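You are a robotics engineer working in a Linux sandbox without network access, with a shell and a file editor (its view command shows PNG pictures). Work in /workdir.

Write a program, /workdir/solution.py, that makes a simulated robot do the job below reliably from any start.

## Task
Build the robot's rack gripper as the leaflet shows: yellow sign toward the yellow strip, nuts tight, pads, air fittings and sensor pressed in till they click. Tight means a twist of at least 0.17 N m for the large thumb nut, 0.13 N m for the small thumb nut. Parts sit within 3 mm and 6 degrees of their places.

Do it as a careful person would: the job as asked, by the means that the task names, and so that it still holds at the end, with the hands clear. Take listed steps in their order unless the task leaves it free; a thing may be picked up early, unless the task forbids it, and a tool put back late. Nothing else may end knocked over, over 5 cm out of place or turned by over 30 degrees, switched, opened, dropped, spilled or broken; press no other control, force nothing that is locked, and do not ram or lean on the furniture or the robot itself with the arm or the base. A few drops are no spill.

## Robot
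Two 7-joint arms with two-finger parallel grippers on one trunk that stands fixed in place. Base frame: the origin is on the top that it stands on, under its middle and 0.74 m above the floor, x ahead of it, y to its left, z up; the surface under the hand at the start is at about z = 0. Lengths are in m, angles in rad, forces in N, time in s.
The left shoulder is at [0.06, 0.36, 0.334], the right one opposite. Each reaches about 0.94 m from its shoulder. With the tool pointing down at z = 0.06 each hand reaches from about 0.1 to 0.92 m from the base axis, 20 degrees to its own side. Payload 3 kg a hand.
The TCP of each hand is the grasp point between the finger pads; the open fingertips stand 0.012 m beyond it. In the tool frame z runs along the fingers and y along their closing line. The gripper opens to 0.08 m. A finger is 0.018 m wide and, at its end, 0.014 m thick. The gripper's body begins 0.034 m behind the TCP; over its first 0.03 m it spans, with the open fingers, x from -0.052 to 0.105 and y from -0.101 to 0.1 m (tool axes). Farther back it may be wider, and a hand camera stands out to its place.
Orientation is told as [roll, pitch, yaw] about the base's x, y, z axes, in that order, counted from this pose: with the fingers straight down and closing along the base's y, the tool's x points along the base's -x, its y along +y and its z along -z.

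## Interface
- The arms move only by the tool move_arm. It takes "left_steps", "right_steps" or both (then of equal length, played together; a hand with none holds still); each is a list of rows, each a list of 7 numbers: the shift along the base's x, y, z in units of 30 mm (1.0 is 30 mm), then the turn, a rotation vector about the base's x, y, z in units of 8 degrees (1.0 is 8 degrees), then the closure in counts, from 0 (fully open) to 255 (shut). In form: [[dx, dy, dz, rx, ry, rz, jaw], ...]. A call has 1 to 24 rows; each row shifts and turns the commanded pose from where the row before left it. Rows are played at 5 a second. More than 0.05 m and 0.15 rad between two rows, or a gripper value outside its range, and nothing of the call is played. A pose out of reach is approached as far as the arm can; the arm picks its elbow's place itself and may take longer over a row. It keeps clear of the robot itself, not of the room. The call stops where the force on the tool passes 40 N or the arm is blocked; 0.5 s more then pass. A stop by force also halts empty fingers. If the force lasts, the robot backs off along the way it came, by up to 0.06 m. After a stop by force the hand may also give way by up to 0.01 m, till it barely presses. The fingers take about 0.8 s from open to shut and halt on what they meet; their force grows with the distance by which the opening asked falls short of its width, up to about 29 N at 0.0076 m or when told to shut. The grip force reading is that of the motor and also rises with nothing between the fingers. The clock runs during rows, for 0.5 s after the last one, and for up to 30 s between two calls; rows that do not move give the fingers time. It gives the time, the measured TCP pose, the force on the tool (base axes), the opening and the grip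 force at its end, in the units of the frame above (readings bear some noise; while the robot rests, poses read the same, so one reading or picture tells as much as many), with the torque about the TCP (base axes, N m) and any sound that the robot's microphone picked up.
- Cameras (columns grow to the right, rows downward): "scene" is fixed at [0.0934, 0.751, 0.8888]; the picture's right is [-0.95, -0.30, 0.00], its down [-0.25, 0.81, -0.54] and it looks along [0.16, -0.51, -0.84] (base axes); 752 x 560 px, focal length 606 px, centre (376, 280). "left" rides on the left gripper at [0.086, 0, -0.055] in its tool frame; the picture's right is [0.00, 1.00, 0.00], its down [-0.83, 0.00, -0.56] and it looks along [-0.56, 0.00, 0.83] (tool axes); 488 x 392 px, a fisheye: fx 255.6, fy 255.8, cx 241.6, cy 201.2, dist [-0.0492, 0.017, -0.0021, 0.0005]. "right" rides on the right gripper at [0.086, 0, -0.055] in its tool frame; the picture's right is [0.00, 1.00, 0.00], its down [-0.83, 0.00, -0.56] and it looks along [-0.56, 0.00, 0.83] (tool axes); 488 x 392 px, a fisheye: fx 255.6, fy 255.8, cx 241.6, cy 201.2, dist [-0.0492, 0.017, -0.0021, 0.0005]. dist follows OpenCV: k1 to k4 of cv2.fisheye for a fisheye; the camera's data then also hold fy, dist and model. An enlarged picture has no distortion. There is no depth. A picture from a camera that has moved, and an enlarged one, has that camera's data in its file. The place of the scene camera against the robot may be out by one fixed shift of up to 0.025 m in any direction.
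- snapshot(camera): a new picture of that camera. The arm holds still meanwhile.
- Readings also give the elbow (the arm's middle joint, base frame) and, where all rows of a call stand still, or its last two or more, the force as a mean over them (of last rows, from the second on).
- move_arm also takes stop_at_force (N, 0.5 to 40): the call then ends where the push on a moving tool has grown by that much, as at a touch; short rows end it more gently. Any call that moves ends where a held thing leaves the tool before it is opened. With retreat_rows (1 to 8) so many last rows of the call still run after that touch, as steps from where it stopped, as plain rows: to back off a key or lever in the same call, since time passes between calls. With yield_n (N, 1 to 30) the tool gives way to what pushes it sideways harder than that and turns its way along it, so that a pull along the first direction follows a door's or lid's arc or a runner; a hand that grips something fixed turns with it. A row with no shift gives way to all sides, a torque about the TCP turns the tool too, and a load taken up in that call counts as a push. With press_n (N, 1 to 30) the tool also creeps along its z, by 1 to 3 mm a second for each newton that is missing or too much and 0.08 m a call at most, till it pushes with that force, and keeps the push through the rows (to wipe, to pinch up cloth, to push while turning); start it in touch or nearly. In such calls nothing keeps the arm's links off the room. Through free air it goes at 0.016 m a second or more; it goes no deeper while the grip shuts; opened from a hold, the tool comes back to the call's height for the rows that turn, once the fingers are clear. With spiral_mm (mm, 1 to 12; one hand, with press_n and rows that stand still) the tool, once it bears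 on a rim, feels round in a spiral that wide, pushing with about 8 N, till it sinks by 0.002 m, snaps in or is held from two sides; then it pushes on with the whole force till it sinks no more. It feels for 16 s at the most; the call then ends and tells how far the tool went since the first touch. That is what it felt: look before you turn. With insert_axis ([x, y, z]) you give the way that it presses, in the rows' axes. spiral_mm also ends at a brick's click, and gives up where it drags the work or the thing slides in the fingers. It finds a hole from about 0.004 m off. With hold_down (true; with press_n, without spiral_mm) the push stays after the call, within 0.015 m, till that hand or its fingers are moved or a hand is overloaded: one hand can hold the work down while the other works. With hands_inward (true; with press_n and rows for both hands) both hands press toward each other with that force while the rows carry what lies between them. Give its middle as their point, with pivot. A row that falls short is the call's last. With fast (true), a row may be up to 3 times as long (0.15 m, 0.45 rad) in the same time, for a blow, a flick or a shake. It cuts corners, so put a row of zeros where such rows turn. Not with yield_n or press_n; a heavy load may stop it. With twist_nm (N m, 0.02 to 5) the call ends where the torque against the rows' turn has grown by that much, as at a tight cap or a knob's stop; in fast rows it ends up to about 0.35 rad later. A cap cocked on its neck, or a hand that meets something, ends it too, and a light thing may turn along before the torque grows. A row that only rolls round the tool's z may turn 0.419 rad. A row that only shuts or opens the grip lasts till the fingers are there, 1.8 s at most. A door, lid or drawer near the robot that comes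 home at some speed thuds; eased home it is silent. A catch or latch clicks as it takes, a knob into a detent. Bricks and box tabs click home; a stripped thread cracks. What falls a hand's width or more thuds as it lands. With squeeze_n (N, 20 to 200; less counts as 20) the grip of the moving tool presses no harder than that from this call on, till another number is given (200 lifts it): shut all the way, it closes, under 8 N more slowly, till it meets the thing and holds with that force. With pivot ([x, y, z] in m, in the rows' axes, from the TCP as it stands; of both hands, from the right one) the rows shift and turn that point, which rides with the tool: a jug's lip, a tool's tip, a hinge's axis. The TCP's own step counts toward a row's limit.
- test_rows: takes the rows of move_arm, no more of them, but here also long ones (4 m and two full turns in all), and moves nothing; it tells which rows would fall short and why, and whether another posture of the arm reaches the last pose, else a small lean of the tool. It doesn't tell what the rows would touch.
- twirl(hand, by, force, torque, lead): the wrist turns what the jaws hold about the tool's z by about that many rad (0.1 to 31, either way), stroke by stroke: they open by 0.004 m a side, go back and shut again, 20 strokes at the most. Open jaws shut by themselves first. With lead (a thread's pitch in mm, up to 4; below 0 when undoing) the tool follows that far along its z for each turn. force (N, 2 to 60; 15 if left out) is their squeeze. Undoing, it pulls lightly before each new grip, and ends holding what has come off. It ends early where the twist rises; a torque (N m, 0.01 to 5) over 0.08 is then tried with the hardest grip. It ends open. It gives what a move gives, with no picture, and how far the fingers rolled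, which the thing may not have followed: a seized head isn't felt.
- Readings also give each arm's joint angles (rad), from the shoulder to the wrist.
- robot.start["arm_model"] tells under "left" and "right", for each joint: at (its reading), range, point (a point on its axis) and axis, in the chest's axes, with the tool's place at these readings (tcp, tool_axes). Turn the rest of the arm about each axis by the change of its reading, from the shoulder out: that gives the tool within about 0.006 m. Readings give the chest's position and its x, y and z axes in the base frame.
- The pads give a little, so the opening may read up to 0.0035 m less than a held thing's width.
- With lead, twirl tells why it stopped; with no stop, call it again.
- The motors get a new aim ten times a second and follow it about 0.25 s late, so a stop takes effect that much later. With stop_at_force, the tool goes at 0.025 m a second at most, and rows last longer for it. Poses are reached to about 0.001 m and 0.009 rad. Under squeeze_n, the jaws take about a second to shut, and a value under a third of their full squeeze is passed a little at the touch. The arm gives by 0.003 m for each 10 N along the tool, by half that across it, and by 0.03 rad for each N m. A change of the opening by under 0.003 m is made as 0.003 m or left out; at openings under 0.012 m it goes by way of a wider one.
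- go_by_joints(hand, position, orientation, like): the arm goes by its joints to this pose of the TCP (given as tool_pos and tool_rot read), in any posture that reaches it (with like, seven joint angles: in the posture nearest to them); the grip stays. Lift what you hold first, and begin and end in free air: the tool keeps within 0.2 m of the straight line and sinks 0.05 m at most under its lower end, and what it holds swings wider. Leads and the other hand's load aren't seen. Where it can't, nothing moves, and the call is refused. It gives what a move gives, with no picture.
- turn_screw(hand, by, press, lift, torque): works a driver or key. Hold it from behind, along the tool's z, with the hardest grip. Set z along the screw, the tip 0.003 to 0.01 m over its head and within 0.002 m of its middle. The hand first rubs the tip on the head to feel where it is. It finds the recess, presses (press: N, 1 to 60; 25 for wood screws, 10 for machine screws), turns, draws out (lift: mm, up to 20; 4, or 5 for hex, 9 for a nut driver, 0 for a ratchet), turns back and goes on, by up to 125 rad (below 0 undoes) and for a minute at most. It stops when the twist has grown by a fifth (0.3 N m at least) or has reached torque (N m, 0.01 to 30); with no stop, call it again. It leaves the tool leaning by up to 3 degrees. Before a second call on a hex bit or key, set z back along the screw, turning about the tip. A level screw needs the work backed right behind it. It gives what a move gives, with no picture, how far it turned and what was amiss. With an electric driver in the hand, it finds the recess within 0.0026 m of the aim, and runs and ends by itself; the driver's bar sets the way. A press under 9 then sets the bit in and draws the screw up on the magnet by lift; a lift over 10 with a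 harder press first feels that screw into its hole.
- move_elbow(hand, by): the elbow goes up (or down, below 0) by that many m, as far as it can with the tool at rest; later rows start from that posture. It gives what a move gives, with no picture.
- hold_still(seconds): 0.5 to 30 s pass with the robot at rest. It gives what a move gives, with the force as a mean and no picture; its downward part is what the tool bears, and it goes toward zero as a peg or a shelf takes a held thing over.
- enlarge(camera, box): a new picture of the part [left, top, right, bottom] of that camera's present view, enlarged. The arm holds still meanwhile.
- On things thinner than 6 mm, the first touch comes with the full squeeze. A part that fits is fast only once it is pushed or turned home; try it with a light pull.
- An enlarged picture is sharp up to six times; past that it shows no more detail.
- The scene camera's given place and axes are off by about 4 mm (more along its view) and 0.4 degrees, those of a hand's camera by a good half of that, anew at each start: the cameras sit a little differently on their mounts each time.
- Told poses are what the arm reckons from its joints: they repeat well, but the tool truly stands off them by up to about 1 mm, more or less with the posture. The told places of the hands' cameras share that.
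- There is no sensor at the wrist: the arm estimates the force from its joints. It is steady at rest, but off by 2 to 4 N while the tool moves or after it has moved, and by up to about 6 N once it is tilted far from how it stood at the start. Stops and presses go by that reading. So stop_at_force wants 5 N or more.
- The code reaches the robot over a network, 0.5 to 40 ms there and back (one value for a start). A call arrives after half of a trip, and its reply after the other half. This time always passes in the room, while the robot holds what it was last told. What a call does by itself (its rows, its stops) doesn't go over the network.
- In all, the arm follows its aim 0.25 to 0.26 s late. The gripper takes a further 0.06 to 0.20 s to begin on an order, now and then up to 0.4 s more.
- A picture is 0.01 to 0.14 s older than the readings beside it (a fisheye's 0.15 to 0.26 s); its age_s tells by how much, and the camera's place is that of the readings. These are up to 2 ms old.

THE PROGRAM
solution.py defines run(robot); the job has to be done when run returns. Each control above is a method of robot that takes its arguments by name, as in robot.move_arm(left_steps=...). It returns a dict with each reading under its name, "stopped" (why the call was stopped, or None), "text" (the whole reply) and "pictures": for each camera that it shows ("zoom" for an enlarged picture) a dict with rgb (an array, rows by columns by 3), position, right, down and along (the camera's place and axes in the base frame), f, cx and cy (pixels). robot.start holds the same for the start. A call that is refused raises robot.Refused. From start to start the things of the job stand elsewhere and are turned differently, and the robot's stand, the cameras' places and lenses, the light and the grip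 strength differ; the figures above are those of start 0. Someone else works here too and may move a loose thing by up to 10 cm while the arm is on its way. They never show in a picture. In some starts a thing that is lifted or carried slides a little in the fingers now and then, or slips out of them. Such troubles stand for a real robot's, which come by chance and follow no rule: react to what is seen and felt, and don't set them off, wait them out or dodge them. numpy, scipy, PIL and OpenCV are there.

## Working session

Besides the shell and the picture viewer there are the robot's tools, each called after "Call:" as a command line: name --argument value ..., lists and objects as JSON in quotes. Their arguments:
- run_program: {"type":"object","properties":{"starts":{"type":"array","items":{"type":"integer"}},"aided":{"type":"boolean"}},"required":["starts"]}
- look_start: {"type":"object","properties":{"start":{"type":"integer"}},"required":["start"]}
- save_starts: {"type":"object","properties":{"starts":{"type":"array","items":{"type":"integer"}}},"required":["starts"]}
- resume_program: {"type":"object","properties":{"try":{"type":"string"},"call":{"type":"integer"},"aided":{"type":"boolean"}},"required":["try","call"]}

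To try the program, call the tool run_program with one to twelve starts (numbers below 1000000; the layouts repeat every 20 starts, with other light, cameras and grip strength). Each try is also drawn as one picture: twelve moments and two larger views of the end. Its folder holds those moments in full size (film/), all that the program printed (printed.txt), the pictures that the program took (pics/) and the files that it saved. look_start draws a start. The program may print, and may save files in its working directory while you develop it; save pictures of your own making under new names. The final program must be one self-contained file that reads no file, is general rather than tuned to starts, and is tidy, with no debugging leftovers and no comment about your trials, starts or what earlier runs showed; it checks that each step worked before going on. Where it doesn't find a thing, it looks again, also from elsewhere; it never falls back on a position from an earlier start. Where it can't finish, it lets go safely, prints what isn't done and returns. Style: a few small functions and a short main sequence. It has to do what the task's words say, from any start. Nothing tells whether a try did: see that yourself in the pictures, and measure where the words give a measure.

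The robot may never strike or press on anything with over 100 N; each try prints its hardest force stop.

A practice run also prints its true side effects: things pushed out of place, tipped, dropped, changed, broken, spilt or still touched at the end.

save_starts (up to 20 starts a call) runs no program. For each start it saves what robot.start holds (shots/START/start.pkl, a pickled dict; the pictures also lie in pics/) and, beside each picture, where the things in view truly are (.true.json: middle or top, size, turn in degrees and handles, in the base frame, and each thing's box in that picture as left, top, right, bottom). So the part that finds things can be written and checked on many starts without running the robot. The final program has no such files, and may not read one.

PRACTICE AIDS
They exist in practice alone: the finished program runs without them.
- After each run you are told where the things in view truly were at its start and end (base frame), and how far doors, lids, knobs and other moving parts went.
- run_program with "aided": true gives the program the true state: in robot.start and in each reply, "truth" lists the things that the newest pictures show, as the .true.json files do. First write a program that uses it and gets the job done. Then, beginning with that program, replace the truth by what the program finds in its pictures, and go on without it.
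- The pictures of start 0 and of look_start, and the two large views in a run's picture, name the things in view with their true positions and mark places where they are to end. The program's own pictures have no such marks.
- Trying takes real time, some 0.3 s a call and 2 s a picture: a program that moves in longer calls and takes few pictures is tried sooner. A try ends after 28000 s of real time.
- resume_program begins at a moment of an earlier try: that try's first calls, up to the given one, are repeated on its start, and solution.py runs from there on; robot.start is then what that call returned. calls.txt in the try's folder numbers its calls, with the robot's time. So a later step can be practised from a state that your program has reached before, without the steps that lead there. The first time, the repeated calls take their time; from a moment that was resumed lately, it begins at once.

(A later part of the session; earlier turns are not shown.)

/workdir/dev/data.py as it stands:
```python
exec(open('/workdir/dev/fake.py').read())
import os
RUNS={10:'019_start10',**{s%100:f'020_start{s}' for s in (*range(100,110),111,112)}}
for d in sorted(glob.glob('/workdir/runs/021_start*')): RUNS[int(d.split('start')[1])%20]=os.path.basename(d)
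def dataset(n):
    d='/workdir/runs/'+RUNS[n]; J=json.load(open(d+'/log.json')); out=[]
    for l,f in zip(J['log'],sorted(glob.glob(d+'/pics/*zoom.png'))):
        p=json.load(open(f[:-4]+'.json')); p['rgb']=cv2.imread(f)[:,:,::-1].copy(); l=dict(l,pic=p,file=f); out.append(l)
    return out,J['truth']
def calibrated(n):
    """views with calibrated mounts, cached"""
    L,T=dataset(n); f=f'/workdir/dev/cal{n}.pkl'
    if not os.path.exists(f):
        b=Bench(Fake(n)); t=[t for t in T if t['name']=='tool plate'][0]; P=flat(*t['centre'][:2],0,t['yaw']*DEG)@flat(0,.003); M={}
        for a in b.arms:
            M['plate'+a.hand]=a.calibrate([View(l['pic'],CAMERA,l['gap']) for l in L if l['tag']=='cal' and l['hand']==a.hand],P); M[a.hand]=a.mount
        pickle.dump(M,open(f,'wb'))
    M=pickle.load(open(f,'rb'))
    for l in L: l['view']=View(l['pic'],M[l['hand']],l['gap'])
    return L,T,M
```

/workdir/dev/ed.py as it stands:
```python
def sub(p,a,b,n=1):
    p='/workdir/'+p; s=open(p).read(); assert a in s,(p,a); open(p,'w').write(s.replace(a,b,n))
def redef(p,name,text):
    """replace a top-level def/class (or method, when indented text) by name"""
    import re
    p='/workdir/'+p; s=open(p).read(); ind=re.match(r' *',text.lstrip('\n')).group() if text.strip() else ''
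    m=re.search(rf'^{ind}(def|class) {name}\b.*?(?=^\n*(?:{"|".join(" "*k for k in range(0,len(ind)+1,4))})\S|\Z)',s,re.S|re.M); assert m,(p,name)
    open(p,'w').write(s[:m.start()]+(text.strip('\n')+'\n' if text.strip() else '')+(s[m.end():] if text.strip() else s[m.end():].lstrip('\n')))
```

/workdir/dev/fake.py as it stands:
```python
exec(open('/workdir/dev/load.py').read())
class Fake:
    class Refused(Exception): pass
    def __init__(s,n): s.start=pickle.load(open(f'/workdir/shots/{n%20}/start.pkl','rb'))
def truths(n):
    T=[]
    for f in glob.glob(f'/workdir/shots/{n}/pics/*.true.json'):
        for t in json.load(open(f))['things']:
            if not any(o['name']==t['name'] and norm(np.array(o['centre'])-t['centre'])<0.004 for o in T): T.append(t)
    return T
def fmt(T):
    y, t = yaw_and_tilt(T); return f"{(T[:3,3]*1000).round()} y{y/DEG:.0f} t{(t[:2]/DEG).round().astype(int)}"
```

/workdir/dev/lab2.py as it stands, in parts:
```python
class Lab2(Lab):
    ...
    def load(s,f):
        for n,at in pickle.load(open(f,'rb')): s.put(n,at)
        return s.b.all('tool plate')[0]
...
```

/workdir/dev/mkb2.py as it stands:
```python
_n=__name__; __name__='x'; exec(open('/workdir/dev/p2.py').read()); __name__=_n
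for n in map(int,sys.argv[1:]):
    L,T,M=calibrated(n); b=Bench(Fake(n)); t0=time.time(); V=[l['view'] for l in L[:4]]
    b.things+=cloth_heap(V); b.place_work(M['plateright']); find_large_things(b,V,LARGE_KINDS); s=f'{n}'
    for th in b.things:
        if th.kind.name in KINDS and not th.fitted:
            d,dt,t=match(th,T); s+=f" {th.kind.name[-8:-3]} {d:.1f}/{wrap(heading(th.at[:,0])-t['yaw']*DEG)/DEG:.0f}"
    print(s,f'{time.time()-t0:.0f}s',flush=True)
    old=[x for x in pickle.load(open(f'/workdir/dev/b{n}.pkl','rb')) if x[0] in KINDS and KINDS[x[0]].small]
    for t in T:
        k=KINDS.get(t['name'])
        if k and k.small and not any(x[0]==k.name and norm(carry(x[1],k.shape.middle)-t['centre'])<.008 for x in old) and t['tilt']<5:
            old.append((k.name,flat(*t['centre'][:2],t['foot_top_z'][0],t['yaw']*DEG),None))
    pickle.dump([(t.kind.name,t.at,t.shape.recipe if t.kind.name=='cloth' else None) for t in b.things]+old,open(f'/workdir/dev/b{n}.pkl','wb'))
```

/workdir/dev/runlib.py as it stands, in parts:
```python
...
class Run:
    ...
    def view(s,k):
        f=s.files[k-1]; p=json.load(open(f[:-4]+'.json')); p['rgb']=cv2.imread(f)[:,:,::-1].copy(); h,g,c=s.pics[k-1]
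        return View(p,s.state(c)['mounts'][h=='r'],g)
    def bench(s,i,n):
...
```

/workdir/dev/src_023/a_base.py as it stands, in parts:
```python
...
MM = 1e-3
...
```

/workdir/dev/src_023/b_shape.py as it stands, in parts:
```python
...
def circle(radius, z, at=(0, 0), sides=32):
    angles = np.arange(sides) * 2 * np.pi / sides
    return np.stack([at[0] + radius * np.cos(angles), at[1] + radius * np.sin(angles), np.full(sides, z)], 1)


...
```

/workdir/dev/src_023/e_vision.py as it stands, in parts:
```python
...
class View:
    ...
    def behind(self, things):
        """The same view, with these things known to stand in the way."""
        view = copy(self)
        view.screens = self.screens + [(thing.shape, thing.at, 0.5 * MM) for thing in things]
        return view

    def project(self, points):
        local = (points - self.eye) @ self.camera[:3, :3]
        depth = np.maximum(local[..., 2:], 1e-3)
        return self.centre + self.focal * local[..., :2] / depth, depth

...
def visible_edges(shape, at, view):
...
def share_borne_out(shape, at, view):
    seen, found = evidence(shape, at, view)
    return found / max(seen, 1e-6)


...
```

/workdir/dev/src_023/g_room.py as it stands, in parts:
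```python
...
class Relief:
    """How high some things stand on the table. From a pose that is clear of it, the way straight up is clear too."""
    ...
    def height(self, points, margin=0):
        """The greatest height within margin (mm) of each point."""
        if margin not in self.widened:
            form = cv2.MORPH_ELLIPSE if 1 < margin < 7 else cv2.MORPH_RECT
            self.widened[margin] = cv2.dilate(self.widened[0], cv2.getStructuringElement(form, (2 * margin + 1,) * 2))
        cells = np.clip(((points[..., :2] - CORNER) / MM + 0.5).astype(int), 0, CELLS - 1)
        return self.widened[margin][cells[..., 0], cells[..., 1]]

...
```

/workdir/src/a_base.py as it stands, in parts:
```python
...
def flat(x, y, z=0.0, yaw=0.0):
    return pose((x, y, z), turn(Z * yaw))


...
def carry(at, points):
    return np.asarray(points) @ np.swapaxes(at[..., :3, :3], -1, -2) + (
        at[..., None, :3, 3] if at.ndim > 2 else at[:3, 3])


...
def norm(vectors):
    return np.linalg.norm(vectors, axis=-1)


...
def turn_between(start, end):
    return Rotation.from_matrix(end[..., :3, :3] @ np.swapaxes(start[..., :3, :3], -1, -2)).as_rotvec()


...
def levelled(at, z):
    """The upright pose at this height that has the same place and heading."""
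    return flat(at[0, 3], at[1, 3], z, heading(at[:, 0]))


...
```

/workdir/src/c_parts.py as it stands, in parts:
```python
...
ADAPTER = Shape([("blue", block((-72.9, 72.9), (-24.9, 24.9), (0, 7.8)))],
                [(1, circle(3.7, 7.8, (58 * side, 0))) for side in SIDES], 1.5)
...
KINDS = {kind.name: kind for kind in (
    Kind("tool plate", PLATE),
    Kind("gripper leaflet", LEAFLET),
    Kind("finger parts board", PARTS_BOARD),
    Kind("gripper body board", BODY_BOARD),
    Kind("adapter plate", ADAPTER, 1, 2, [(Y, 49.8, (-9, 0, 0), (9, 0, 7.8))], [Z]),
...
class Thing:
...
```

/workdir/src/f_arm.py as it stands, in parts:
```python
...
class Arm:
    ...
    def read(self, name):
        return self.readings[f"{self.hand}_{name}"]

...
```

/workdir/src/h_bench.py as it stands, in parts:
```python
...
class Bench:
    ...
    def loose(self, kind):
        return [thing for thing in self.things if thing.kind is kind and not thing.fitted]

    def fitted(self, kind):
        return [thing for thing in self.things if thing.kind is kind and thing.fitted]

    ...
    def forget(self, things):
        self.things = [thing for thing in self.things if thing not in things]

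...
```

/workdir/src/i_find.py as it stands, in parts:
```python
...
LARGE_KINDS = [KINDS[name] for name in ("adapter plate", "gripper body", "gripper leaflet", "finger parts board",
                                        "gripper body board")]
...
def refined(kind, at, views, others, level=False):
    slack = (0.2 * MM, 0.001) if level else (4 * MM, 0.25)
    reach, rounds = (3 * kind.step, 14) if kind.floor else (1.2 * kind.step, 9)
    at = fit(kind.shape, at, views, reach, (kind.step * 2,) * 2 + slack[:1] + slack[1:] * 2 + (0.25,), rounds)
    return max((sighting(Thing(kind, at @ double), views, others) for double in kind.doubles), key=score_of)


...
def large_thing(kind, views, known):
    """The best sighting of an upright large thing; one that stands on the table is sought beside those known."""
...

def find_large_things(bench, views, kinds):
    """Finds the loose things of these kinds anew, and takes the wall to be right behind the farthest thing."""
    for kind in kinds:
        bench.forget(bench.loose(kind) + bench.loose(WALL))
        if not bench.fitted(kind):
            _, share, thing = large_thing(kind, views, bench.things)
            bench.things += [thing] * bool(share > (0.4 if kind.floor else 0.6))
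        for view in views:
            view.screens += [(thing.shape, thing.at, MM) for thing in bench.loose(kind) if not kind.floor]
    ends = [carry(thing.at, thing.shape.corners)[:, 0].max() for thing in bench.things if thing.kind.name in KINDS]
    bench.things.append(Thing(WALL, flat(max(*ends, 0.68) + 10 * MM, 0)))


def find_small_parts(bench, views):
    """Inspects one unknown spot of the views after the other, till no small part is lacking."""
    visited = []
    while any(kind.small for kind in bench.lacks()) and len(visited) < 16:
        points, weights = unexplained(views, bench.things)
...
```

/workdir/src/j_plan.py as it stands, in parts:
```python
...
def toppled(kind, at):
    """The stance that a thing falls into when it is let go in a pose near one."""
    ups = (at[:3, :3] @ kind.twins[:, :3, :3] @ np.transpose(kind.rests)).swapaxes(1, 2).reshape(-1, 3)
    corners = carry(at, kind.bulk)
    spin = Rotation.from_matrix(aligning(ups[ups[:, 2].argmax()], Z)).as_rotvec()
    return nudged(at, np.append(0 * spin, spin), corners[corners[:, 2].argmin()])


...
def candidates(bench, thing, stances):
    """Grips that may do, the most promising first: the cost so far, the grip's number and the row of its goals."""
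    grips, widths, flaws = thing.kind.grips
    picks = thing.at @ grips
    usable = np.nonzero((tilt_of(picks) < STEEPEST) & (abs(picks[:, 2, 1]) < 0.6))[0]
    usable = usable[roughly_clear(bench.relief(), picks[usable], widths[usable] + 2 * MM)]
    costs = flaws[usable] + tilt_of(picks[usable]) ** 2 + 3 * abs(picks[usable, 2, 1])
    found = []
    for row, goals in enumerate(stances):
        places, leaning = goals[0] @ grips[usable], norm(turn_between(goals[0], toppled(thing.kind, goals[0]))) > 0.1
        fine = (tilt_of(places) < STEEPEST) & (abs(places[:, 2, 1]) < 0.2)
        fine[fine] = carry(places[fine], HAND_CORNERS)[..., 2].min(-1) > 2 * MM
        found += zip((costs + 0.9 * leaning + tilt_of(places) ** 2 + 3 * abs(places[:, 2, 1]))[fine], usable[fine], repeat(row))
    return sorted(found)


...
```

```bash
cd /workdir && cat src/e_vision.py
```

```text
# ---------------------------------------------------------------- pictures

BORDER = 200
CAMERA_SLANT = 34.2 * DEG
CAMERA = pose((0.0855, 0, -0.0545), turn(Y * -CAMERA_SLANT) @ turn(Z * 90 * DEG))


class View:
    """An enlarged picture, the poses of its camera and tool, and the things known to stand in the way."""

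    def __init__(self, picture, mount, gap):
        self.image = cv2.GaussianBlur(picture["rgb"].astype(np.float32), (0, 0), 0.7)
        self.focal, self.centre = picture["f"], np.array([picture["cx"], picture["cy"]])
        self.size = np.array(self.image.shape[1::-1])
        axes = Rotation.from_matrix(np.array([picture[axis] for axis in ("right", "down", "along")]).T).as_matrix()
        self.tool = pose(picture["position"], axes) @ inverse(CAMERA)
        self.camera, self.clue_maps = self.tool @ mount, {}
        jaws = [self.tool @ flat(0, side * gap / 2, 0, (1 - side) * 90 * DEG) for side in SIDES]
        self.screens = [(PALM, self.tool, MM)] + [(JAW, at, 0.5 * MM) for at in jaws]

    @property
    def eye(self):
        return self.camera[:3, 3]

    def behind(self, things):
        """The same view, with these things known to stand in the way."""
        view = copy(self)
        view.screens = self.screens + [(thing.shape, thing.at, 0.5 * MM) for thing in things]
        return view

    def project(self, points):
        local = (points - self.eye) @ self.camera[:3, :3]
        depth = np.maximum(local[..., 2:], 1e-3)
        return self.centre + self.focal * local[..., :2] / depth, depth

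    def rays(self, pixels):
        plane = (pixels - self.centre) / self.focal
        return np.concatenate([plane, np.ones_like(plane[..., :1])], -1) @ self.camera[:3, :3].T

    def on_level(self, pixels, z):
        rays = self.rays(pixels)
        return self.eye + rays * (z - self.eye[2]) / np.minimum(rays[..., 2:], -1e-3)

    def pixel_size(self, point):
        return float(self.project(point)[1][0]) / self.focal

    def frames(self, points, border=3):
        pixels = self.project(points)[0]
        return ((pixels > border) & (pixels < self.size - 1 - border)).all(-1)

    def sees(self, points):
        clear = self.frames(points)
        for shape, at, margin in self.screens:
            back = inverse(at)
            middle, rays = carry(at, shape.middle) - self.eye, unit(points - self.eye)
            near = clear & (norm(np.cross(rays, middle)) < shape.radius + 2 * MM)
            if near.any():
                clear[near] = ~shape.hides(carry(back, points[near]), carry(back, self.eye), margin)
        return clear

    def colours(self, pixels):
        pixels = pixels.astype(np.float32)
        return cv2.remap(self.image, pixels[..., 0], pixels[..., 1], cv2.INTER_LINEAR, borderMode=cv2.BORDER_REPLICATE)

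    @cached_property
    def tints(self):
        """How much each pixel is of each tint, from 0 to 1."""
        hue, saturation, value = cv2.split(cv2.cvtColor(self.image, cv2.COLOR_RGB2HSV))
        vivid = np.clip((saturation - 0.28) / 0.12, 0, 1) * np.clip((value - 12) / 12, 0, 1)
        maps = [vivid * np.clip(2.5 - 2 * abs((hue - middle + 180) % 360 - 180) / width, 0, 1) for middle, width in HUES.values()]
        return np.array(maps + [(1 - vivid) * np.clip(4.5 - 7 * value / np.percentile(value, 75), 0, 1)])

    @cached_property
    def edges(self):
        """The strength of the edge at each pixel, from 0 to 1, and the heading of its normal."""
        slopes = sum(factor * cv2.Sobel(self.image, -1, *order) for factor, order in ((1, (1, 0)), (1j, (0, 1)))) / 4
        contrast = norm(slopes) / (self.image.mean(-1) + 40)
        return contrast ** 2 / (contrast ** 2 + 0.12 ** 2), np.angle((slopes ** 2).sum(-1)) / 2

    def clues(self, slack):
        """Maps that speak for (up to 100) or against (-100) each tint and an edge of each heading, within slack pixels."""
        if slack not in self.clue_maps:
            strength, angle = self.edges
            disc = cv2.getStructuringElement(cv2.MORPH_ELLIPSE, (2 * slack + 1,) * 2)
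            maps = [cv2.dilate(strength * (np.cos(2 * angle - way * np.pi / 4) > 0.75), disc) for way in range(8)]
            maps = np.array([cv2.GaussianBlur(layer, (0, 0), 0.6 * slack) for layer in (*self.tints, *maps)])
            self.clue_maps[slack] = np.pad((200 * maps - 100).astype(np.int8), ((0, 0), (BORDER,) * 2, (BORDER,) * 2))
        return self.clue_maps[slack]

    def find_edges(self, points, tangents, reach):
        """Looks across each projected edge point: pixel normals, offsets of the edges found, and their strength."""
        pixels = self.project(points)[0]
        along = self.project(points + 1e-4 * tangents)[0] - pixels
        along = unit(along)
        normals = along[:, ::-1] * (1, -1)
        steps = np.arange(-int(reach) - 3, int(reach) + 4)
        lines = pixels[:, None] + steps[:, None] * normals[:, None]
        profile = sum(self.colours(lines + shift * along[:, None]) for shift in (-2, 0, 2)) / 3
        slope = norm(profile[:, 2:] - profile[:, :-2])
        contrast = slope[:, 1:-1] / (profile[:, 2:-2].mean(-1) + 40)
        peak = (slope[:, 1:-1] >= slope[:, 2:]) & (slope[:, 1:-1] >= slope[:, :-2])
        strength = peak * contrast ** 2 / (contrast ** 2 + 0.09 ** 2)
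        best = (strength * np.exp(-0.7 * (steps[2:-2] / reach) ** 2)).argmax(1)
        rows = np.arange(len(best))
        before, top, after = (slope[rows, best + k] for k in range(3))
        offset = steps[best + 2] + np.clip((after - before) / np.maximum(2 * (2 * top - before - after), 1e-6), -1, 1)
        return normals, offset, strength[rows, best]


def visible_edges(shape, at, view):
    if not view.frames(carry(at, shape.edge[::5])).any():
        return np.zeros((0, 3)), np.zeros((0, 3)), np.zeros(0)
    drawn = shape.edges_from(carry(inverse(at), view.eye))
    drawn = drawn[view.sees(carry(at, shape.edge[drawn]))]
    points, tangents = carry(at, shape.edge[drawn]), shape.tangent[drawn] @ at[:3, :3].T
    return points, tangents, shape.length[drawn] * norm(np.cross(tangents, unit(points - view.eye)))


def edge_equations(shape, at, view, reach, pivot):
    """Weighted equations for the small shift and turn about the pivot that lay the shape's edges on the picture's."""
    points, tangents, lengths = visible_edges(shape, at, view)
    if not len(points):
        return np.zeros((0, 6)), np.zeros(0)
    pixel = view.pixel_size(carry(at, shape.middle))
    reach = np.clip(reach / pixel, 1.5, 40)
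    normals, offset, strength = view.find_edges(points, tangents, reach)
    pixels, depth = view.project(points)
    slant = -dot(normals, pixels - view.centre)[:, None] / view.focal
    pull = (np.hstack([normals, slant]) * view.focal / depth) @ view.camera[:3, :3].T
    weight = np.sqrt(strength * lengths / (8 * MM) / (1 + (2.5 * offset / reach) ** 2) ** 2)
    weight = weight / np.hypot(0.4, 0.1 * MM / pixel)
    table = np.column_stack([pull, np.cross(points - pivot, pull), offset]) * weight[:, None]
    if shape.radius < SMALL:  # its size in the picture tells little of its distance
        growth = 0.015 * table[:, :3] @ (pivot - view.eye)
        table -= (1 - 1 / np.hypot(1, norm(growth))) * np.outer(unit(growth), unit(growth) @ table)
    return table[:, :6], table[:, 6]


def nudged(at, step, pivot):
    rotation = turn(step[3:])
    return pose(pivot + step[:3] - rotation @ pivot, rotation) @ at


def fit(shape, at, views, reach=3 * MM, doubt=None, rounds=9, start=None):
    """Refines a pose. doubt: how far it may be off, along and about the base's axes, or that as an information matrix."""
    doubt = np.array((0.02,) * 3 + (0.5,) * 3 if doubt is None else doubt)
    prior = np.diag(doubt ** -2.0) if doubt.ndim == 1 else doubt
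    expected, at = at, at if start is None else start
    for reach in np.geomspace(reach, 0.35 * MM, rounds):
        pivot = carry(at, shape.middle)
        rows, values = map(np.concatenate, zip(*[edge_equations(shape, at, view, reach, pivot) for view in views]))
        back = np.concatenate([carry(expected, shape.middle) - pivot, turn_between(at, expected)])
        at = nudged(at, np.linalg.solve(rows.T @ rows + prior, rows.T @ values + prior @ back), pivot)
    return at


def evidence(shape, at, view):
    """How much of a shape's edges and colours is in sight, and how much of that the picture bears out."""
    points, tangents, lengths = visible_edges(shape, at, view)
    if not len(points):
        return np.zeros(2)
    reach = max(1.5, 0.6 * MM / view.pixel_size(carry(at, shape.middle)))
    _, offset, strength = view.find_edges(points, tangents, reach)
    eye = carry(inverse(at), view.eye)
    skin = shape.tinted_from(eye)
    skin = skin[view.sees(carry(at, shape.skin[skin]))]
    columns, rows = np.round(view.project(carry(at, shape.skin[skin]))[0]).astype(int).T
    weights = np.concatenate([lengths, 0.4 * shape.patch * dot(shape.normal[skin], unit(eye - shape.skin[skin]))])
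    found = np.concatenate([strength * np.exp(-0.7 * (offset / reach) ** 2), view.tints[shape.tint[skin], rows, columns]])
    return np.array([weights.sum(), weights @ found])


def share_borne_out(shape, at, view):
    seen, found = evidence(shape, at, view)
    return found / max(seen, 1e-6)


def rough_scores(kind, stances, places, view):
    """How well the picture agrees with a thing in each stance (rows) at each of some near places (columns)."""
    middle = places.mean(0)
    directions = np.round(7 * unit(view.eye - middle) @ stances[:, :3, :3]).astype(int)
    directions, which = np.unique(directions, axis=0, return_inverse=True)
    sketches = np.array([kind.shape.sketch(tuple(direction)) for direction in directions])[which.ravel()]
    points = carry(stances, sketches[..., :3]) + middle
    pixels = view.project(points)[0]
    along = view.project(points + 1e-4 * sketches[..., 3:6] @ np.swapaxes(stances[:, :3, :3], 1, 2))[0] - pixels
    layer = np.where(sketches[..., 6] < 0, len(TINTS) + np.round(heading(along) * 8 / np.pi + 4) % 8, sketches[..., 6])
    clues = view.clues(int(max(1, round(0.6 * kind.step / view.pixel_size(middle)))))
    strides, lift = (1, clues.shape[2]), Z * kind.shape.middle[2] * 0.7
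    firsts = (layer * clues[0].size + (np.round(pixels).clip(-BORDER, view.size + BORDER) + BORDER) @ strides).astype(np.int32)
    shifts = (np.round(view.project(places + lift)[0] - view.project(middle + lift)[0]) @ strides).astype(np.int32)
    total = np.zeros((len(stances), len(places)), np.int16)
    for first in firsts.T:
        total += clues.take(first[:, None] + shifts, mode="clip")
    return total * sketches[:, :1, 7] / 100


def best_of(values, count):
    return np.argsort(-values, kind="stable")[:count]


def apart(kind, one, other):
    """How far a thing's points lie between two poses, at most."""
    probes = kind.shape.middle + 0.6 * kind.shape.radius * np.array([X / 2, Y / 2, Z, -Z] if kind.small else [X, -X, Y])
    return norm(carry(one @ kind.twins, probes) - carry(other, probes)).max(-1).min()


def guesses(kind, views, places, count):
    """The likeliest unlike poses of a thing whose foot is at one of the places."""
    cells = np.floor(places[:, :2] / (14 * kind.step)) @ (1, 1000)
    found, chosen = [], []
    for cell in np.unique(cells):
        stances, near = kind.stances, places[cells == cell]
        scores = rough_scores(kind, stances, near, views[0])
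        stances, near = stances[best_of(scores.max(1), 400)], near[best_of(scores.max(0), 150)]
        scores = sum(rough_scores(kind, stances, near, view) for view in views)
        found += [(scores[row].max(), shifted(stances[row], near[scores[row].argmax()])) for row in best_of(scores.max(1), 60)]
    for _, at in sorted(found, key=lambda guess: -guess[0]):
        if len(chosen) < count and all(apart(kind, at, other) > 2.2 * kind.step for other in chosen):
            chosen.append(at)
    return chosen
```

```bash
cd /workdir && cat > /tmp/e1.py <<'EOF'
exec(open('/workdir/dev/ed.py').read())
sub('src/j_plan.py','norm(turn_between(goals[0], toppled(thing.kind, goals[0]))) > 0.1','0.1 < norm(turn_between(goals[0], toppled(thing.kind, goals[0]))) < 0.5')
redef('src/i_find.py','find_large_things','''
def find_large_things(bench, views, kinds):
    """Finds the loose things of these kinds anew, and takes the wall to be right behind the farthest thing."""
    parts = []
    for kind in kinds:
        bench.forget(bench.loose(kind) + bench.loose(WALL))
        if not bench.fitted(kind):
            _, share, thing = large_thing(kind, [view.behind(parts) for view in views], bench.things)
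            bench.things += [thing] * bool(share > (0.4 if kind.floor else 0.6))
            parts += bench.loose(kind) * (not kind.floor)
    boards = Relief([thing for thing in bench.things if thing.kind.floor and thing.kind in LARGE_KINDS])
    for part in parts:
        level = boards.height(carry(part.at, 0.8 * part.shape.cloud)).max()
        part.at = refined(part.kind, levelled(part.at, level), views, [], True).thing.at
    ends = [carry(thing.at, thing.shape.corners)[:, 0].max() for thing in bench.things if thing.kind.name in KINDS]
    bench.things.append(Thing(WALL, flat(max(*ends, 0.68) + 10 * MM, 0)))
''')
EOF
python3 /tmp/e1.py && export OPENBLAS_NUM_THREADS=1 && time (seq 0 19 | xargs -P2 -n1 python3 dev/mkb2.py 2>&1 | sort -n)
```

```text
0 er pl 1.2/0 per b 1.2/0  leaf 1.6/1 ts bo 0.4/0 dy bo 1.1/0 22s
1 er pl 3.7/-0 per b 0.6/1  leaf 1.5/0 ts bo 0.4/-0 dy bo 1.6/-0 23s
2 er pl 3.6/-180 per b 1.2/-0  leaf 1.1/0 ts bo 1.1/0 dy bo 0.6/0 22s
3 er pl 1.3/-180 per b 1.0/0  leaf 2.1/-0 ts bo 1.8/-0 dy bo 1.1/0 16s
4 er pl 0.5/180 per b 1.9/-0  leaf 1.5/-0 ts bo 0.5/0 dy bo 0.4/1 18s
5 er pl 0.3/0 per b 1.3/0  leaf 0.7/0 ts bo 0.8/-0 dy bo 1.0/1 16s
6 er pl 1.3/0 per b 1.7/-0  leaf 1.4/0 ts bo 1.0/0 dy bo 1.8/0 20s
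7 er pl 1.7/0 per b 2.1/0  leaf 2.4/0 ts bo 1.8/-0 dy bo 1.9/0 16s
8 er pl 2.3/-180 per b 0.9/0  leaf 2.1/-0 ts bo 1.2/0 dy bo 1.7/-0 18s
9 er pl 1.1/0 per b 0.7/-0  leaf 1.6/0 ts bo 0.6/0 dy bo 1.3/0 19s
10 er pl 1.3/-0 per b 1.4/1  leaf 1.0/-0 ts bo 1.0/0 dy bo 0.8/-0 17s
11 er pl 1.3/180 per b 1.2/0  leaf 1.5/-0 ts bo 0.6/-0 dy bo 2.9/-0 19s
12 er pl 0.6/-179 per b 0.5/-0  leaf 1.2/0 ts bo 0.4/0 dy bo 2.6/1 16s
13 er pl 1.1/180 per b 1.1/-0  leaf 0.9/-0 ts bo 0.8/-0 dy bo 1.7/-1 20s
14 er pl 0.7/-180 per b 0.9/0  leaf 1.4/0 ts bo 0.3/-0 dy bo 2.7/0 23s
15 er pl 1.3/180 per b 1.5/-0  leaf 0.8/0 ts bo 1.2/0 dy bo 1.5/-0 19s
16 er pl 4.9/0 per b 1.5/0  leaf 1.5/0 ts bo 0.9/-0 dy bo 1.5/0 18s
17 er pl 11.2/-180 per b 1.1/0  leaf 0.5/-0 ts bo 1.5/0 dy bo 1.4/0 18s
18 er pl 0.6/-180 per b 0.8/-0  leaf 1.8/0 ts bo 1.6/-0 dy bo 1.7/-0 23s
19 er pl 1.7/180 per b 1.8/0  leaf 0.8/-0 ts bo 0.7/0 dy bo 1.9/-0 20s
real	3m24.735s
user	6m38.511s
sys	0m6.213s
```

```bash
cd /workdir && cat dev/p2.py dev/p1.py | head -60; cat > /tmp/t.py <<'EOF'
_n=__name__; __name__='x'; exec(open('/workdir/dev/p2.py').read()); __name__=_n
ims=[]
for n in (17,16,1,2):
    L,T,M=calibrated(n); V=[l['view'] for l in L[:4]]
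    B=pickle.load(open(f'/workdir/dev/b{n}.pkl','rb'))
    at=[a for nm,a,_ in B if nm=='adapter plate'][0]
    t=[t for t in T if t['name']=='adapter plate'][0]
    print(n,carry(at,ADAPTER.middle)*1000,np.array(t['centre'])*1000,t['tilt'],[round(share_borne_out(ADAPTER,at,v),2) for v in V])
    v=V[3]; im=np.clip(v.image[:,:,::-1]*1.25,0,255).astype(np.uint8).copy()
    for p in v.project(visible_edges(ADAPTER,at,v)[0])[0]: cv2.circle(im,tuple(np.round(p*16).astype(int)),8,(255,0,255),-1,cv2.LINE_AA,4)
    ims.append(im)
cv2.imwrite('/tmp/a.png',np.vstack([np.hstack(ims[:2]),np.hstack(ims[2:])]))
EOF
OPENBLAS_NUM_THREADS=1 python3 /tmp/t.py
```

```text
_n=__name__; __name__='x'; exec(open('/workdir/dev/p1.py').read()); __name__=_n
def bigs(n,L,T,M):
    b=Bench(Fake(n))
    for t in T:
        k=KINDS.get(t['name'])
        if k and not k.small:
            at=flat(*t['centre'][:2],t['foot_top_z'][0],t['yaw']*DEG)
            b.things.append(Thing(k,M['plateright'] if k.name=='tool plate' else at))
    return b
def tiltof(at): return np.arccos(at[2,2])/DEG
def centre(th):
    return th.middle
def match(th,T):
    c=[(norm(th.middle-t['centre']),t) for t in T if t['name']==th.kind.name]; d,t=min(c,key=lambda x:x[0])
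    return d*1000,tiltof(th.at)-t['tilt'],t
if __name__=='__main__':
  for n in map(int,sys.argv[1:]):
    L,T,M=calibrated(n); b=bigs(n,L,T,M)
    for tag in sorted({l['tag'] for l in L if l['tag'].startswith('spot')}):
        ls=[l for l in L if l['tag']==tag]; V=[l['view'] for l in ls]; c=np.array(ls[0]['point']); t0=time.time()
        F=small_things(b,V,c,0.055)
        print(n,tag,len(V),f'{time.time()-t0:.1f}s',[t['name'] for t in T if t['name'] in KINDS and KINDS[t['name']].small and norm((c-t['centre'])[:2])<0.052])
        for s in F[:5]:
            d,dt,t=match(s.thing,T); print(f"    {s.thing.kind.name:18s} {s.score:.2f} {s.share:.2f} d={d:.0f} dt={dt:.0f}")
exec(open('/workdir/dev/data.py').read())
def draw(v,items,f=None):
    im=np.clip(v.image[:,:,::-1]*1.2,0,255).astype(np.uint8).copy()
    for shape,at in items:
        for p in v.project(visible_edges(shape,at,v)[0])[0]: cv2.circle(im,tuple(np.round(p*16).astype(int)),8,(255,0,255),-1,cv2.LINE_AA,4)
    if f: cv2.imwrite(f,im)
    return im
if __name__=='__main__':
  for n in map(int,sys.argv[1:]):
    L,T=dataset(n); V=[View(l['pic'],CAMERA,l['gap']) for l in L[:4]]
    for name,z,vs in (('tool plate',0,[1]),('finger parts board',0,[0,1]),('gripper body board',0,[3]),('adapter plate',.018,[3]),('gripper body',.011,[3]),('gripper leaflet',0,[2])):
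        k=KINDS[name]; t0=time.time(); res=[]
        for i in vs:
            v=V[i]; P=grid(np.arange(0.1,0.75,k.step),np.arange(-0.45,0.7,k.step),[z]); P=P[v.frames(P)]
            for s,at in guesses(k,[v],P,4):
                at=fit(k.shape,at,[v],1.2*k.step,(.02,.02,.001,.002,.002,.2)); e=evidence(k.shape,at,v); res.append((2*e[1]-e[0],e[1]/max(e[0],1e-9),s,at))
        res.sort(key=lambda r:-r[0]); t=[t for t in T if t['name']==name][0]; at=res[0][3]
        other=[r for r in res if apart(k,r[3],at)>0.02]
        print(n,f"{name:20s} {time.time()-t0:.1f}s d",((carry(at,k.shape.middle)-t['centre'])*1000).round(),round(wrap(heading(at[:,0])-t['yaw']*DEG)/DEG),np.array(res[0][:3]),np.array(other[0][:3]) if other else '')
def crop(v,shape,at,size=300,span=None):
    c=carry(at,shape.middle); px=v.project(c)[0]; half=(span or shape.radius*1.25)/v.pixel_size(c); k=size/2/half
    A=np.array([[k,0,size/2-k*px[0]],[0,k,size/2-k*px[1]]]); im=cv2.warpAffine(np.clip(v.image[:,:,::-1]*1.4,0,255).astype(np.uint8),A,(size,size),flags=cv2.INTER_CUBIC)
    P,Tn,_=visible_edges(shape,at,v)
    if len(P):
        reach=max(1.5,0.6*MM/v.pixel_size(c)); _,o,s=v.find_edges(P,Tn,reach); s=s*np.exp(-.7*(o/reach)**2)
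        for p,q in zip(v.project(P)[0]*k+A[:,2],s): cv2.circle(im,tuple(np.round(p*16).astype(int)),16,(255,int(255*q),int(255*(1-q))) ,-1,cv2.LINE_AA,4)
    return im
def sheet(ims,cols=6,f='pics/m.png'):
    ims=ims+[ims[0]*0]*(-len(ims)%cols); cv2.imwrite(f,np.vstack([np.hstack(ims[i:i+cols]) for i in range(0,len(ims),cols)]))
17 [420.08 447.22  21.97] [420. 436.  22.] 0 [np.float64(0.0), np.float64(0.45), np.float64(0.79), np.float64(0.81)]
16 [421.43 439.72  22.18] [420. 435.  22.] 0 [np.float64(0.0), np.float64(0.74), np.float64(0.83), np.float64(0.84)]
1 [412.15 410.7   22.35] [412. 407.  22.] 0 [np.float64(0.0), np.float64(0.82), np.float64(0.85), np.float64(0.83)]
2 [433.87 477.43  21.79] [435. 474.  22.] 0 [np.float64(0.0), np.float64(0.0), np.float64(0.81), np.float64(0.73)]
```

View /tmp/a.png

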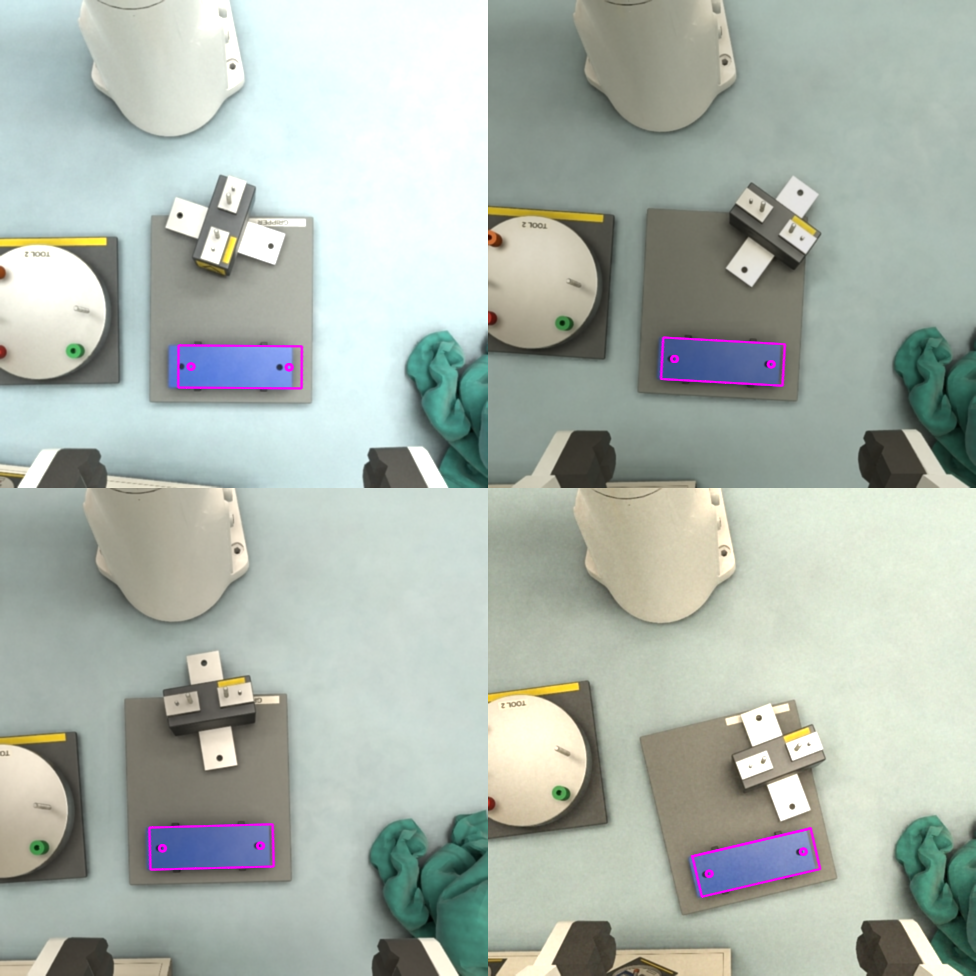

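```bash
cd /workdir && cat > /tmp/e1.py <<'EOF'
exec(open('/workdir/dev/ed.py').read())
sub('src/i_find.py','(3 * kind.step, 14) if kind.floor else','(3 * kind.step, 14) if level else')
EOF
python3 /tmp/e1.py && export OPENBLAS_NUM_THREADS=1 && time (echo 17 16 1 2 8 11 | xargs -P2 -n1 python3 dev/mkb2.py 2>&1 | sort -n)
```

```text
1 er pl 0.7/-0 per b 0.6/1  leaf 1.5/0 ts bo 0.4/-0 dy bo 1.6/-0 19s
2 er pl 1.2/-180 per b 1.2/-0  leaf 1.1/0 ts bo 1.1/0 dy bo 0.6/0 17s
8 er pl 0.8/-180 per b 0.9/0  leaf 2.1/-0 ts bo 1.2/0 dy bo 1.6/0 21s
11 er pl 1.3/180 per b 1.2/0  leaf 1.5/-0 ts bo 0.6/-0 dy bo 2.9/-0 19s
16 er pl 1.2/-180 per b 1.5/0  leaf 1.5/0 ts bo 0.9/-0 dy bo 1.5/0 20s
17 er pl 0.4/-180 per b 1.1/0  leaf 0.5/-0 ts bo 1.5/0 dy bo 1.4/0 22s
real	1m3.524s
user	2m3.310s
sys	0m1.842s
```

```bash
cd /workdir && export OPENBLAS_NUM_THREADS=1 && mkdir -p /tmp/ps && time (seq 0 19 | xargs -P2 -I{} sh -c 'python3 dev/ps.py {} > /tmp/ps/{}.txt 2>&1'); for n in $(seq 0 19); do cat /tmp/ps/$n.txt | cut -c1-170; done
```

```text
0 cpu 25 arcs ['85 0.8', '40 1.5', '100 0.8', '100 0.8']
  finger pad   [r 2.5 t39>-30 o10]* [r 0.0 t0>0 o16] 2s
  finger pad   [r 2.3 t38>-30 o16]* [r 0.0 t0>0 o16] 1s
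1 cpu 33 arcs ['85 0.7', '40 1.5', '100 0.6', '100 0.7']
  gripper body [r 3.0 t-20>-20 o16] 6s
  large thumb  [r 2.8 t39>-30 o16]* [r 1.6 t40>-30 o16]* [r 0.2 t0>0 o16] 8s
  finger pad   [r 2.6 t41>-30 o10]* [r 0.0 t0>0 o16] 4s
  finger pad   [r 2.3 t0>0 o16] [r 2.0 t40>-30 o16]* [r 0.0 t0>0 o16] 1s
2 cpu 45 arcs ['85 0.7', '40 1.5', '100 0.6', '100 0.6']
  adapter plat [l 1.4 t5>5 o16] 1s
  gripper body [l 2.2 t0>0 o16] 12s
  gripper fing [r 1.8 t-1>0 o16] [r 1.5 t50>-40 o16] [r 0.0 t0>0 o16] 4s
  finger pad   [r 2.4 t0>0 o16] [r 2.0 t40>-30 o16]* [r 0.0 t0>0 o16] 8s
  finger pad   [r 3.3 t4>-20 o16] [r 2.0 t40>-30 o16]* [r 0.0 t0>0 o16] 1s
3 cpu 34 arcs ['85 0.7', '45 1.4', '100 0.8', '100 0.8']
  gripper body [l 2.5 t25>25 o16] [r 0.5 t0>0 o16] 8s
  gripper fing [r 1.8 t-4>-40 o10]* [r 0.0 t0>0 o16] 2s
  finger pad   [r 2.2 t40>-30 o16]* [r 0.0 t0>0 o16] 4s
  finger pad   [r 3.5 t40>-30 o16]* [r 2.0 t40>-30 o16]* [r 0.0 t0>0 o16] 1s
4 cpu 41 arcs ['85 0.9', '40 1.6', '100 0.6', '100 0.6']
  red air fitt [finger pad r 3.6 t-1>0 o16] FAIL 12s
  gripper body [l 1.4 t15>15 o16] 3s
  finger pad   [r 2.0 t40>-30 o16]* [r 0.0 t0>0 o16] 2s
  finger pad   FAIL 8s
5 cpu 49 arcs ['85 0.8', '40 1.5', '100 0.6', '100 0.6']
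  red air fitt [gripper finger r 3.6 t0>0 o16] [finger pad r 3.8 t5>5 o16] FAIL 15s
  gripper body [r 2.3 t-20>-20 o16] 6s
  small thumb  [l 1.6 t35>-25 o16] [r 0.2 t0>0 o16] 4s
  finger pad   [r 2.0 t40>-30 o16]* [r 0.0 t0>0 o16] 4s
  finger pad   [l 3.6 t40>-30 o16]* [r 2.3 t40>-30 o16]* [r 0.0 t0>0 o16] 3s
6 cpu 60 arcs ['85 0.8', '40 1.5', '100 0.6', '100 0.8']
  adapter plat [l 1.4 t0>0 o16] 1s
  gripper body [l 2.6 t20>20 o16] [r 0.4 t0>0 o16] 11s
  large thumb  [r 2.0 t0>0 o16] [r 1.7 t40>-30 o16]* [r 0.2 t0>0 o16] 17s
  finger pad   [r 3.5 t-1>25 o10] [r 2.0 t40>-30 o16]* [r 0.0 t0>0 o16] 12s
  finger pad   [r 3.7 t-25>45 o16]* [r 2.0 t40>-30 o16]* [r 0.1 t0>0 o16] 1s
7 cpu 35 arcs ['85 0.9', '40 1.5', '100 0.6', '100 0.8']
  green air fi [r 2.5 t46>-45 o16]* 2s
  gripper fing [r 1.7 t30>-40 o16]* [r 0.0 t0>0 o16] 1s
  finger pad   [l 2.6 t41>-30 o16]* [r 0.2 t0>0 o16] 9s
  finger pad   [r 2.3 t0>0 o16] [r 2.0 t40>-30 o16]* [r 0.0 t0>0 o16] 1s
8 cpu 45 arcs ['85 0.7', '40 1.5', '95 0.9', '105 0.7']
  gripper body [r 1.7 t-20>-20 o16] 4s
  finger pad   FAIL 19s
  finger pad   FAIL 4s
9 cpu 36 arcs ['85 0.8', '45 1.4', '100 0.6', '95 0.9']
  gripper body [l 1.9 t-30>-30 o16] 7s
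  finger pad   [r 2.3 t40>-30 o16]* [r 0.0 t0>0 o16] 4s
  finger pad   [r 2.3 t-1>0 o16] [r 2.0 t40>-30 o16]* [r 0.0 t0>0 o16] 1s
10 cpu 54 arcs ['85 0.7', '40 2.1', '100 0.6', '100 0.7']
  adapter plat [l 1.9 t5>5 o16] 2s
  gripper body [l 2.6 t-20>-20 o16] [r 0.4 t0>0 o16] 20s
  small thumb  [r 1.8 t40>-30 o10]* [r 0.0 t5>5 o16] 3s
  finger pad   [l 2.3 t39>-30 o16]* [r 0.2 t0>0 o16] 4s
  finger pad   FAIL 4s
11 cpu 47 arcs ['85 0.7', '40 1.5', '100 0.6', '100 0.6']
  gripper body [r 2.7 t0>0 o16] 6s
  large thumb  [r 2.1 t0>0 o16] [r 1.6 t40>-30 o16]* [r 0.2 t0>0 o16] 13s
  finger pad   [r 2.4 t35>-35 o10]* [r 0.0 t0>0 o16] 5s
  finger pad   [r 2.4 t1>0 o16] [r 2.0 t40>-30 o16]* [r 0.0 t0>0 o16] 2s
12 cpu 44 arcs ['85 0.7', '45 1.4', '105 0.6', '100 0.8']
  green air fi [r 3.7 t0>0 o16] [r 2.6 t50>-40 o10]* 11s
  gripper body [l 2.1 t-15>-15 o16] 8s
  finger pad   [r 2.6 t40>-30 o16]* [r 0.1 t0>0 o16] 6s
  finger pad   [r 2.6 t-8>10 o16] [r 2.0 t40>-30 o16]* [r 0.0 t0>0 o16] 4s
13 cpu 38 arcs ['80 0.9', '40 1.5', '100 0.6', '100 0.6']
  adapter plat [l 1.6 t5>5 o10] 1s
  finger pad   [r 2.1 t38>-30 o16]* [r 0.0 t0>0 o16] 4s
  finger pad   [r 2.5 t0>0 o16] [r 2.0 t40>-30 o16]* [r 0.0 t0>0 o16] 4s
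14 cpu 35 arcs ['80 0.8', '40 1.5', '100 0.6', '95 0.7']
  gripper body [r 2.1 t-25>-25 o16] 5s
  finger pad   [r 2.5 t34>-55 o16] 4s
15 cpu 43 arcs ['85 0.7', '40 1.7', '95 0.9', '100 0.8']
  gripper body [r 2.1 t15>15 o16] 6s
  finger pad   [r 2.8 t39>-30 o10]* [r 0.0 t0>0 o16] 7s
  finger pad   [r 3.1 t-4>15 o16] [r 2.0 t40>-30 o16]* [r 0.0 t0>0 o16] 2s
16 cpu 57 arcs ['80 0.8', '35 1.7', '100 0.6', '100 0.6']
  adapter plat [l 1.5 t0>0 o16] 1s
  gripper body [l 2.4 t25>25 o16] [r 0.4 t0>0 o16] 17s
  finger pad   [r 2.4 t1>0 o16] [r 2.0 t40>-30 o16]* [r 0.0 t-5>-5 o16] 9s
  finger pad   [r 2.4 t2>0 o16] [r 2.0 t40>-30 o16]* [r 0.0 t0>0 o16] 2s
17 cpu 63 arcs ['80 0.9', '40 1.5', '100 0.6', '100 0.8']
  gripper body [l 2.7 t-30>-30 o16] [r 0.4 t0>0 o16] 15s
  large thumb  [r 2.0 t-1>0 o10] [r 1.6 t40>-30 o16]* [r 0.1 t0>0 o16] 16s
  large thumb  [r 2.1 t0>0 o16] [r 1.6 t40>-30 o16]* [r 0.2 t0>0 o16] 9s
  gripper fing [r 1.4 t6>-30 o16]* [r 0.0 t0>0 o16] 1s
  finger pad   [l 4.5 t50>-20 o10]* [r 2.3 t40>-30 o16]* [r 0.0 t0>0 o16] 4s
18 cpu 31 arcs ['85 0.7', '45 1.4', '95 0.7', '100 0.8']
  gripper body [r 2.1 t-30>-30 o16] 3s
  finger pad   [r 3.3 t1>-20 o10] [r 2.0 t40>-30 o16]* [r 0.0 t0>0 o16] 3s
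19 cpu 38 arcs ['80 0.8', '40 1.5', '100 0.7', '100 0.6']
  gripper body [r 1.4 t-20>-20 o16] 2s
  small thumb  [l 2.5 t-5>-5 o16] [r 1.8 t40>-30 o16]* [r 0.0 t0>0 o16] 13s
  finger pad   [r 2.1 t42>-30 o16]* [r 0.0 t0>0 o16] 3s
  finger pad   [r 2.3 t0>0 o16] [r 2.0 t40>-30 o16]* [r 0.0 t0>0 o16] 1s
real	7m33.640s
user	14m17.199s
sys	0m15.040s
```

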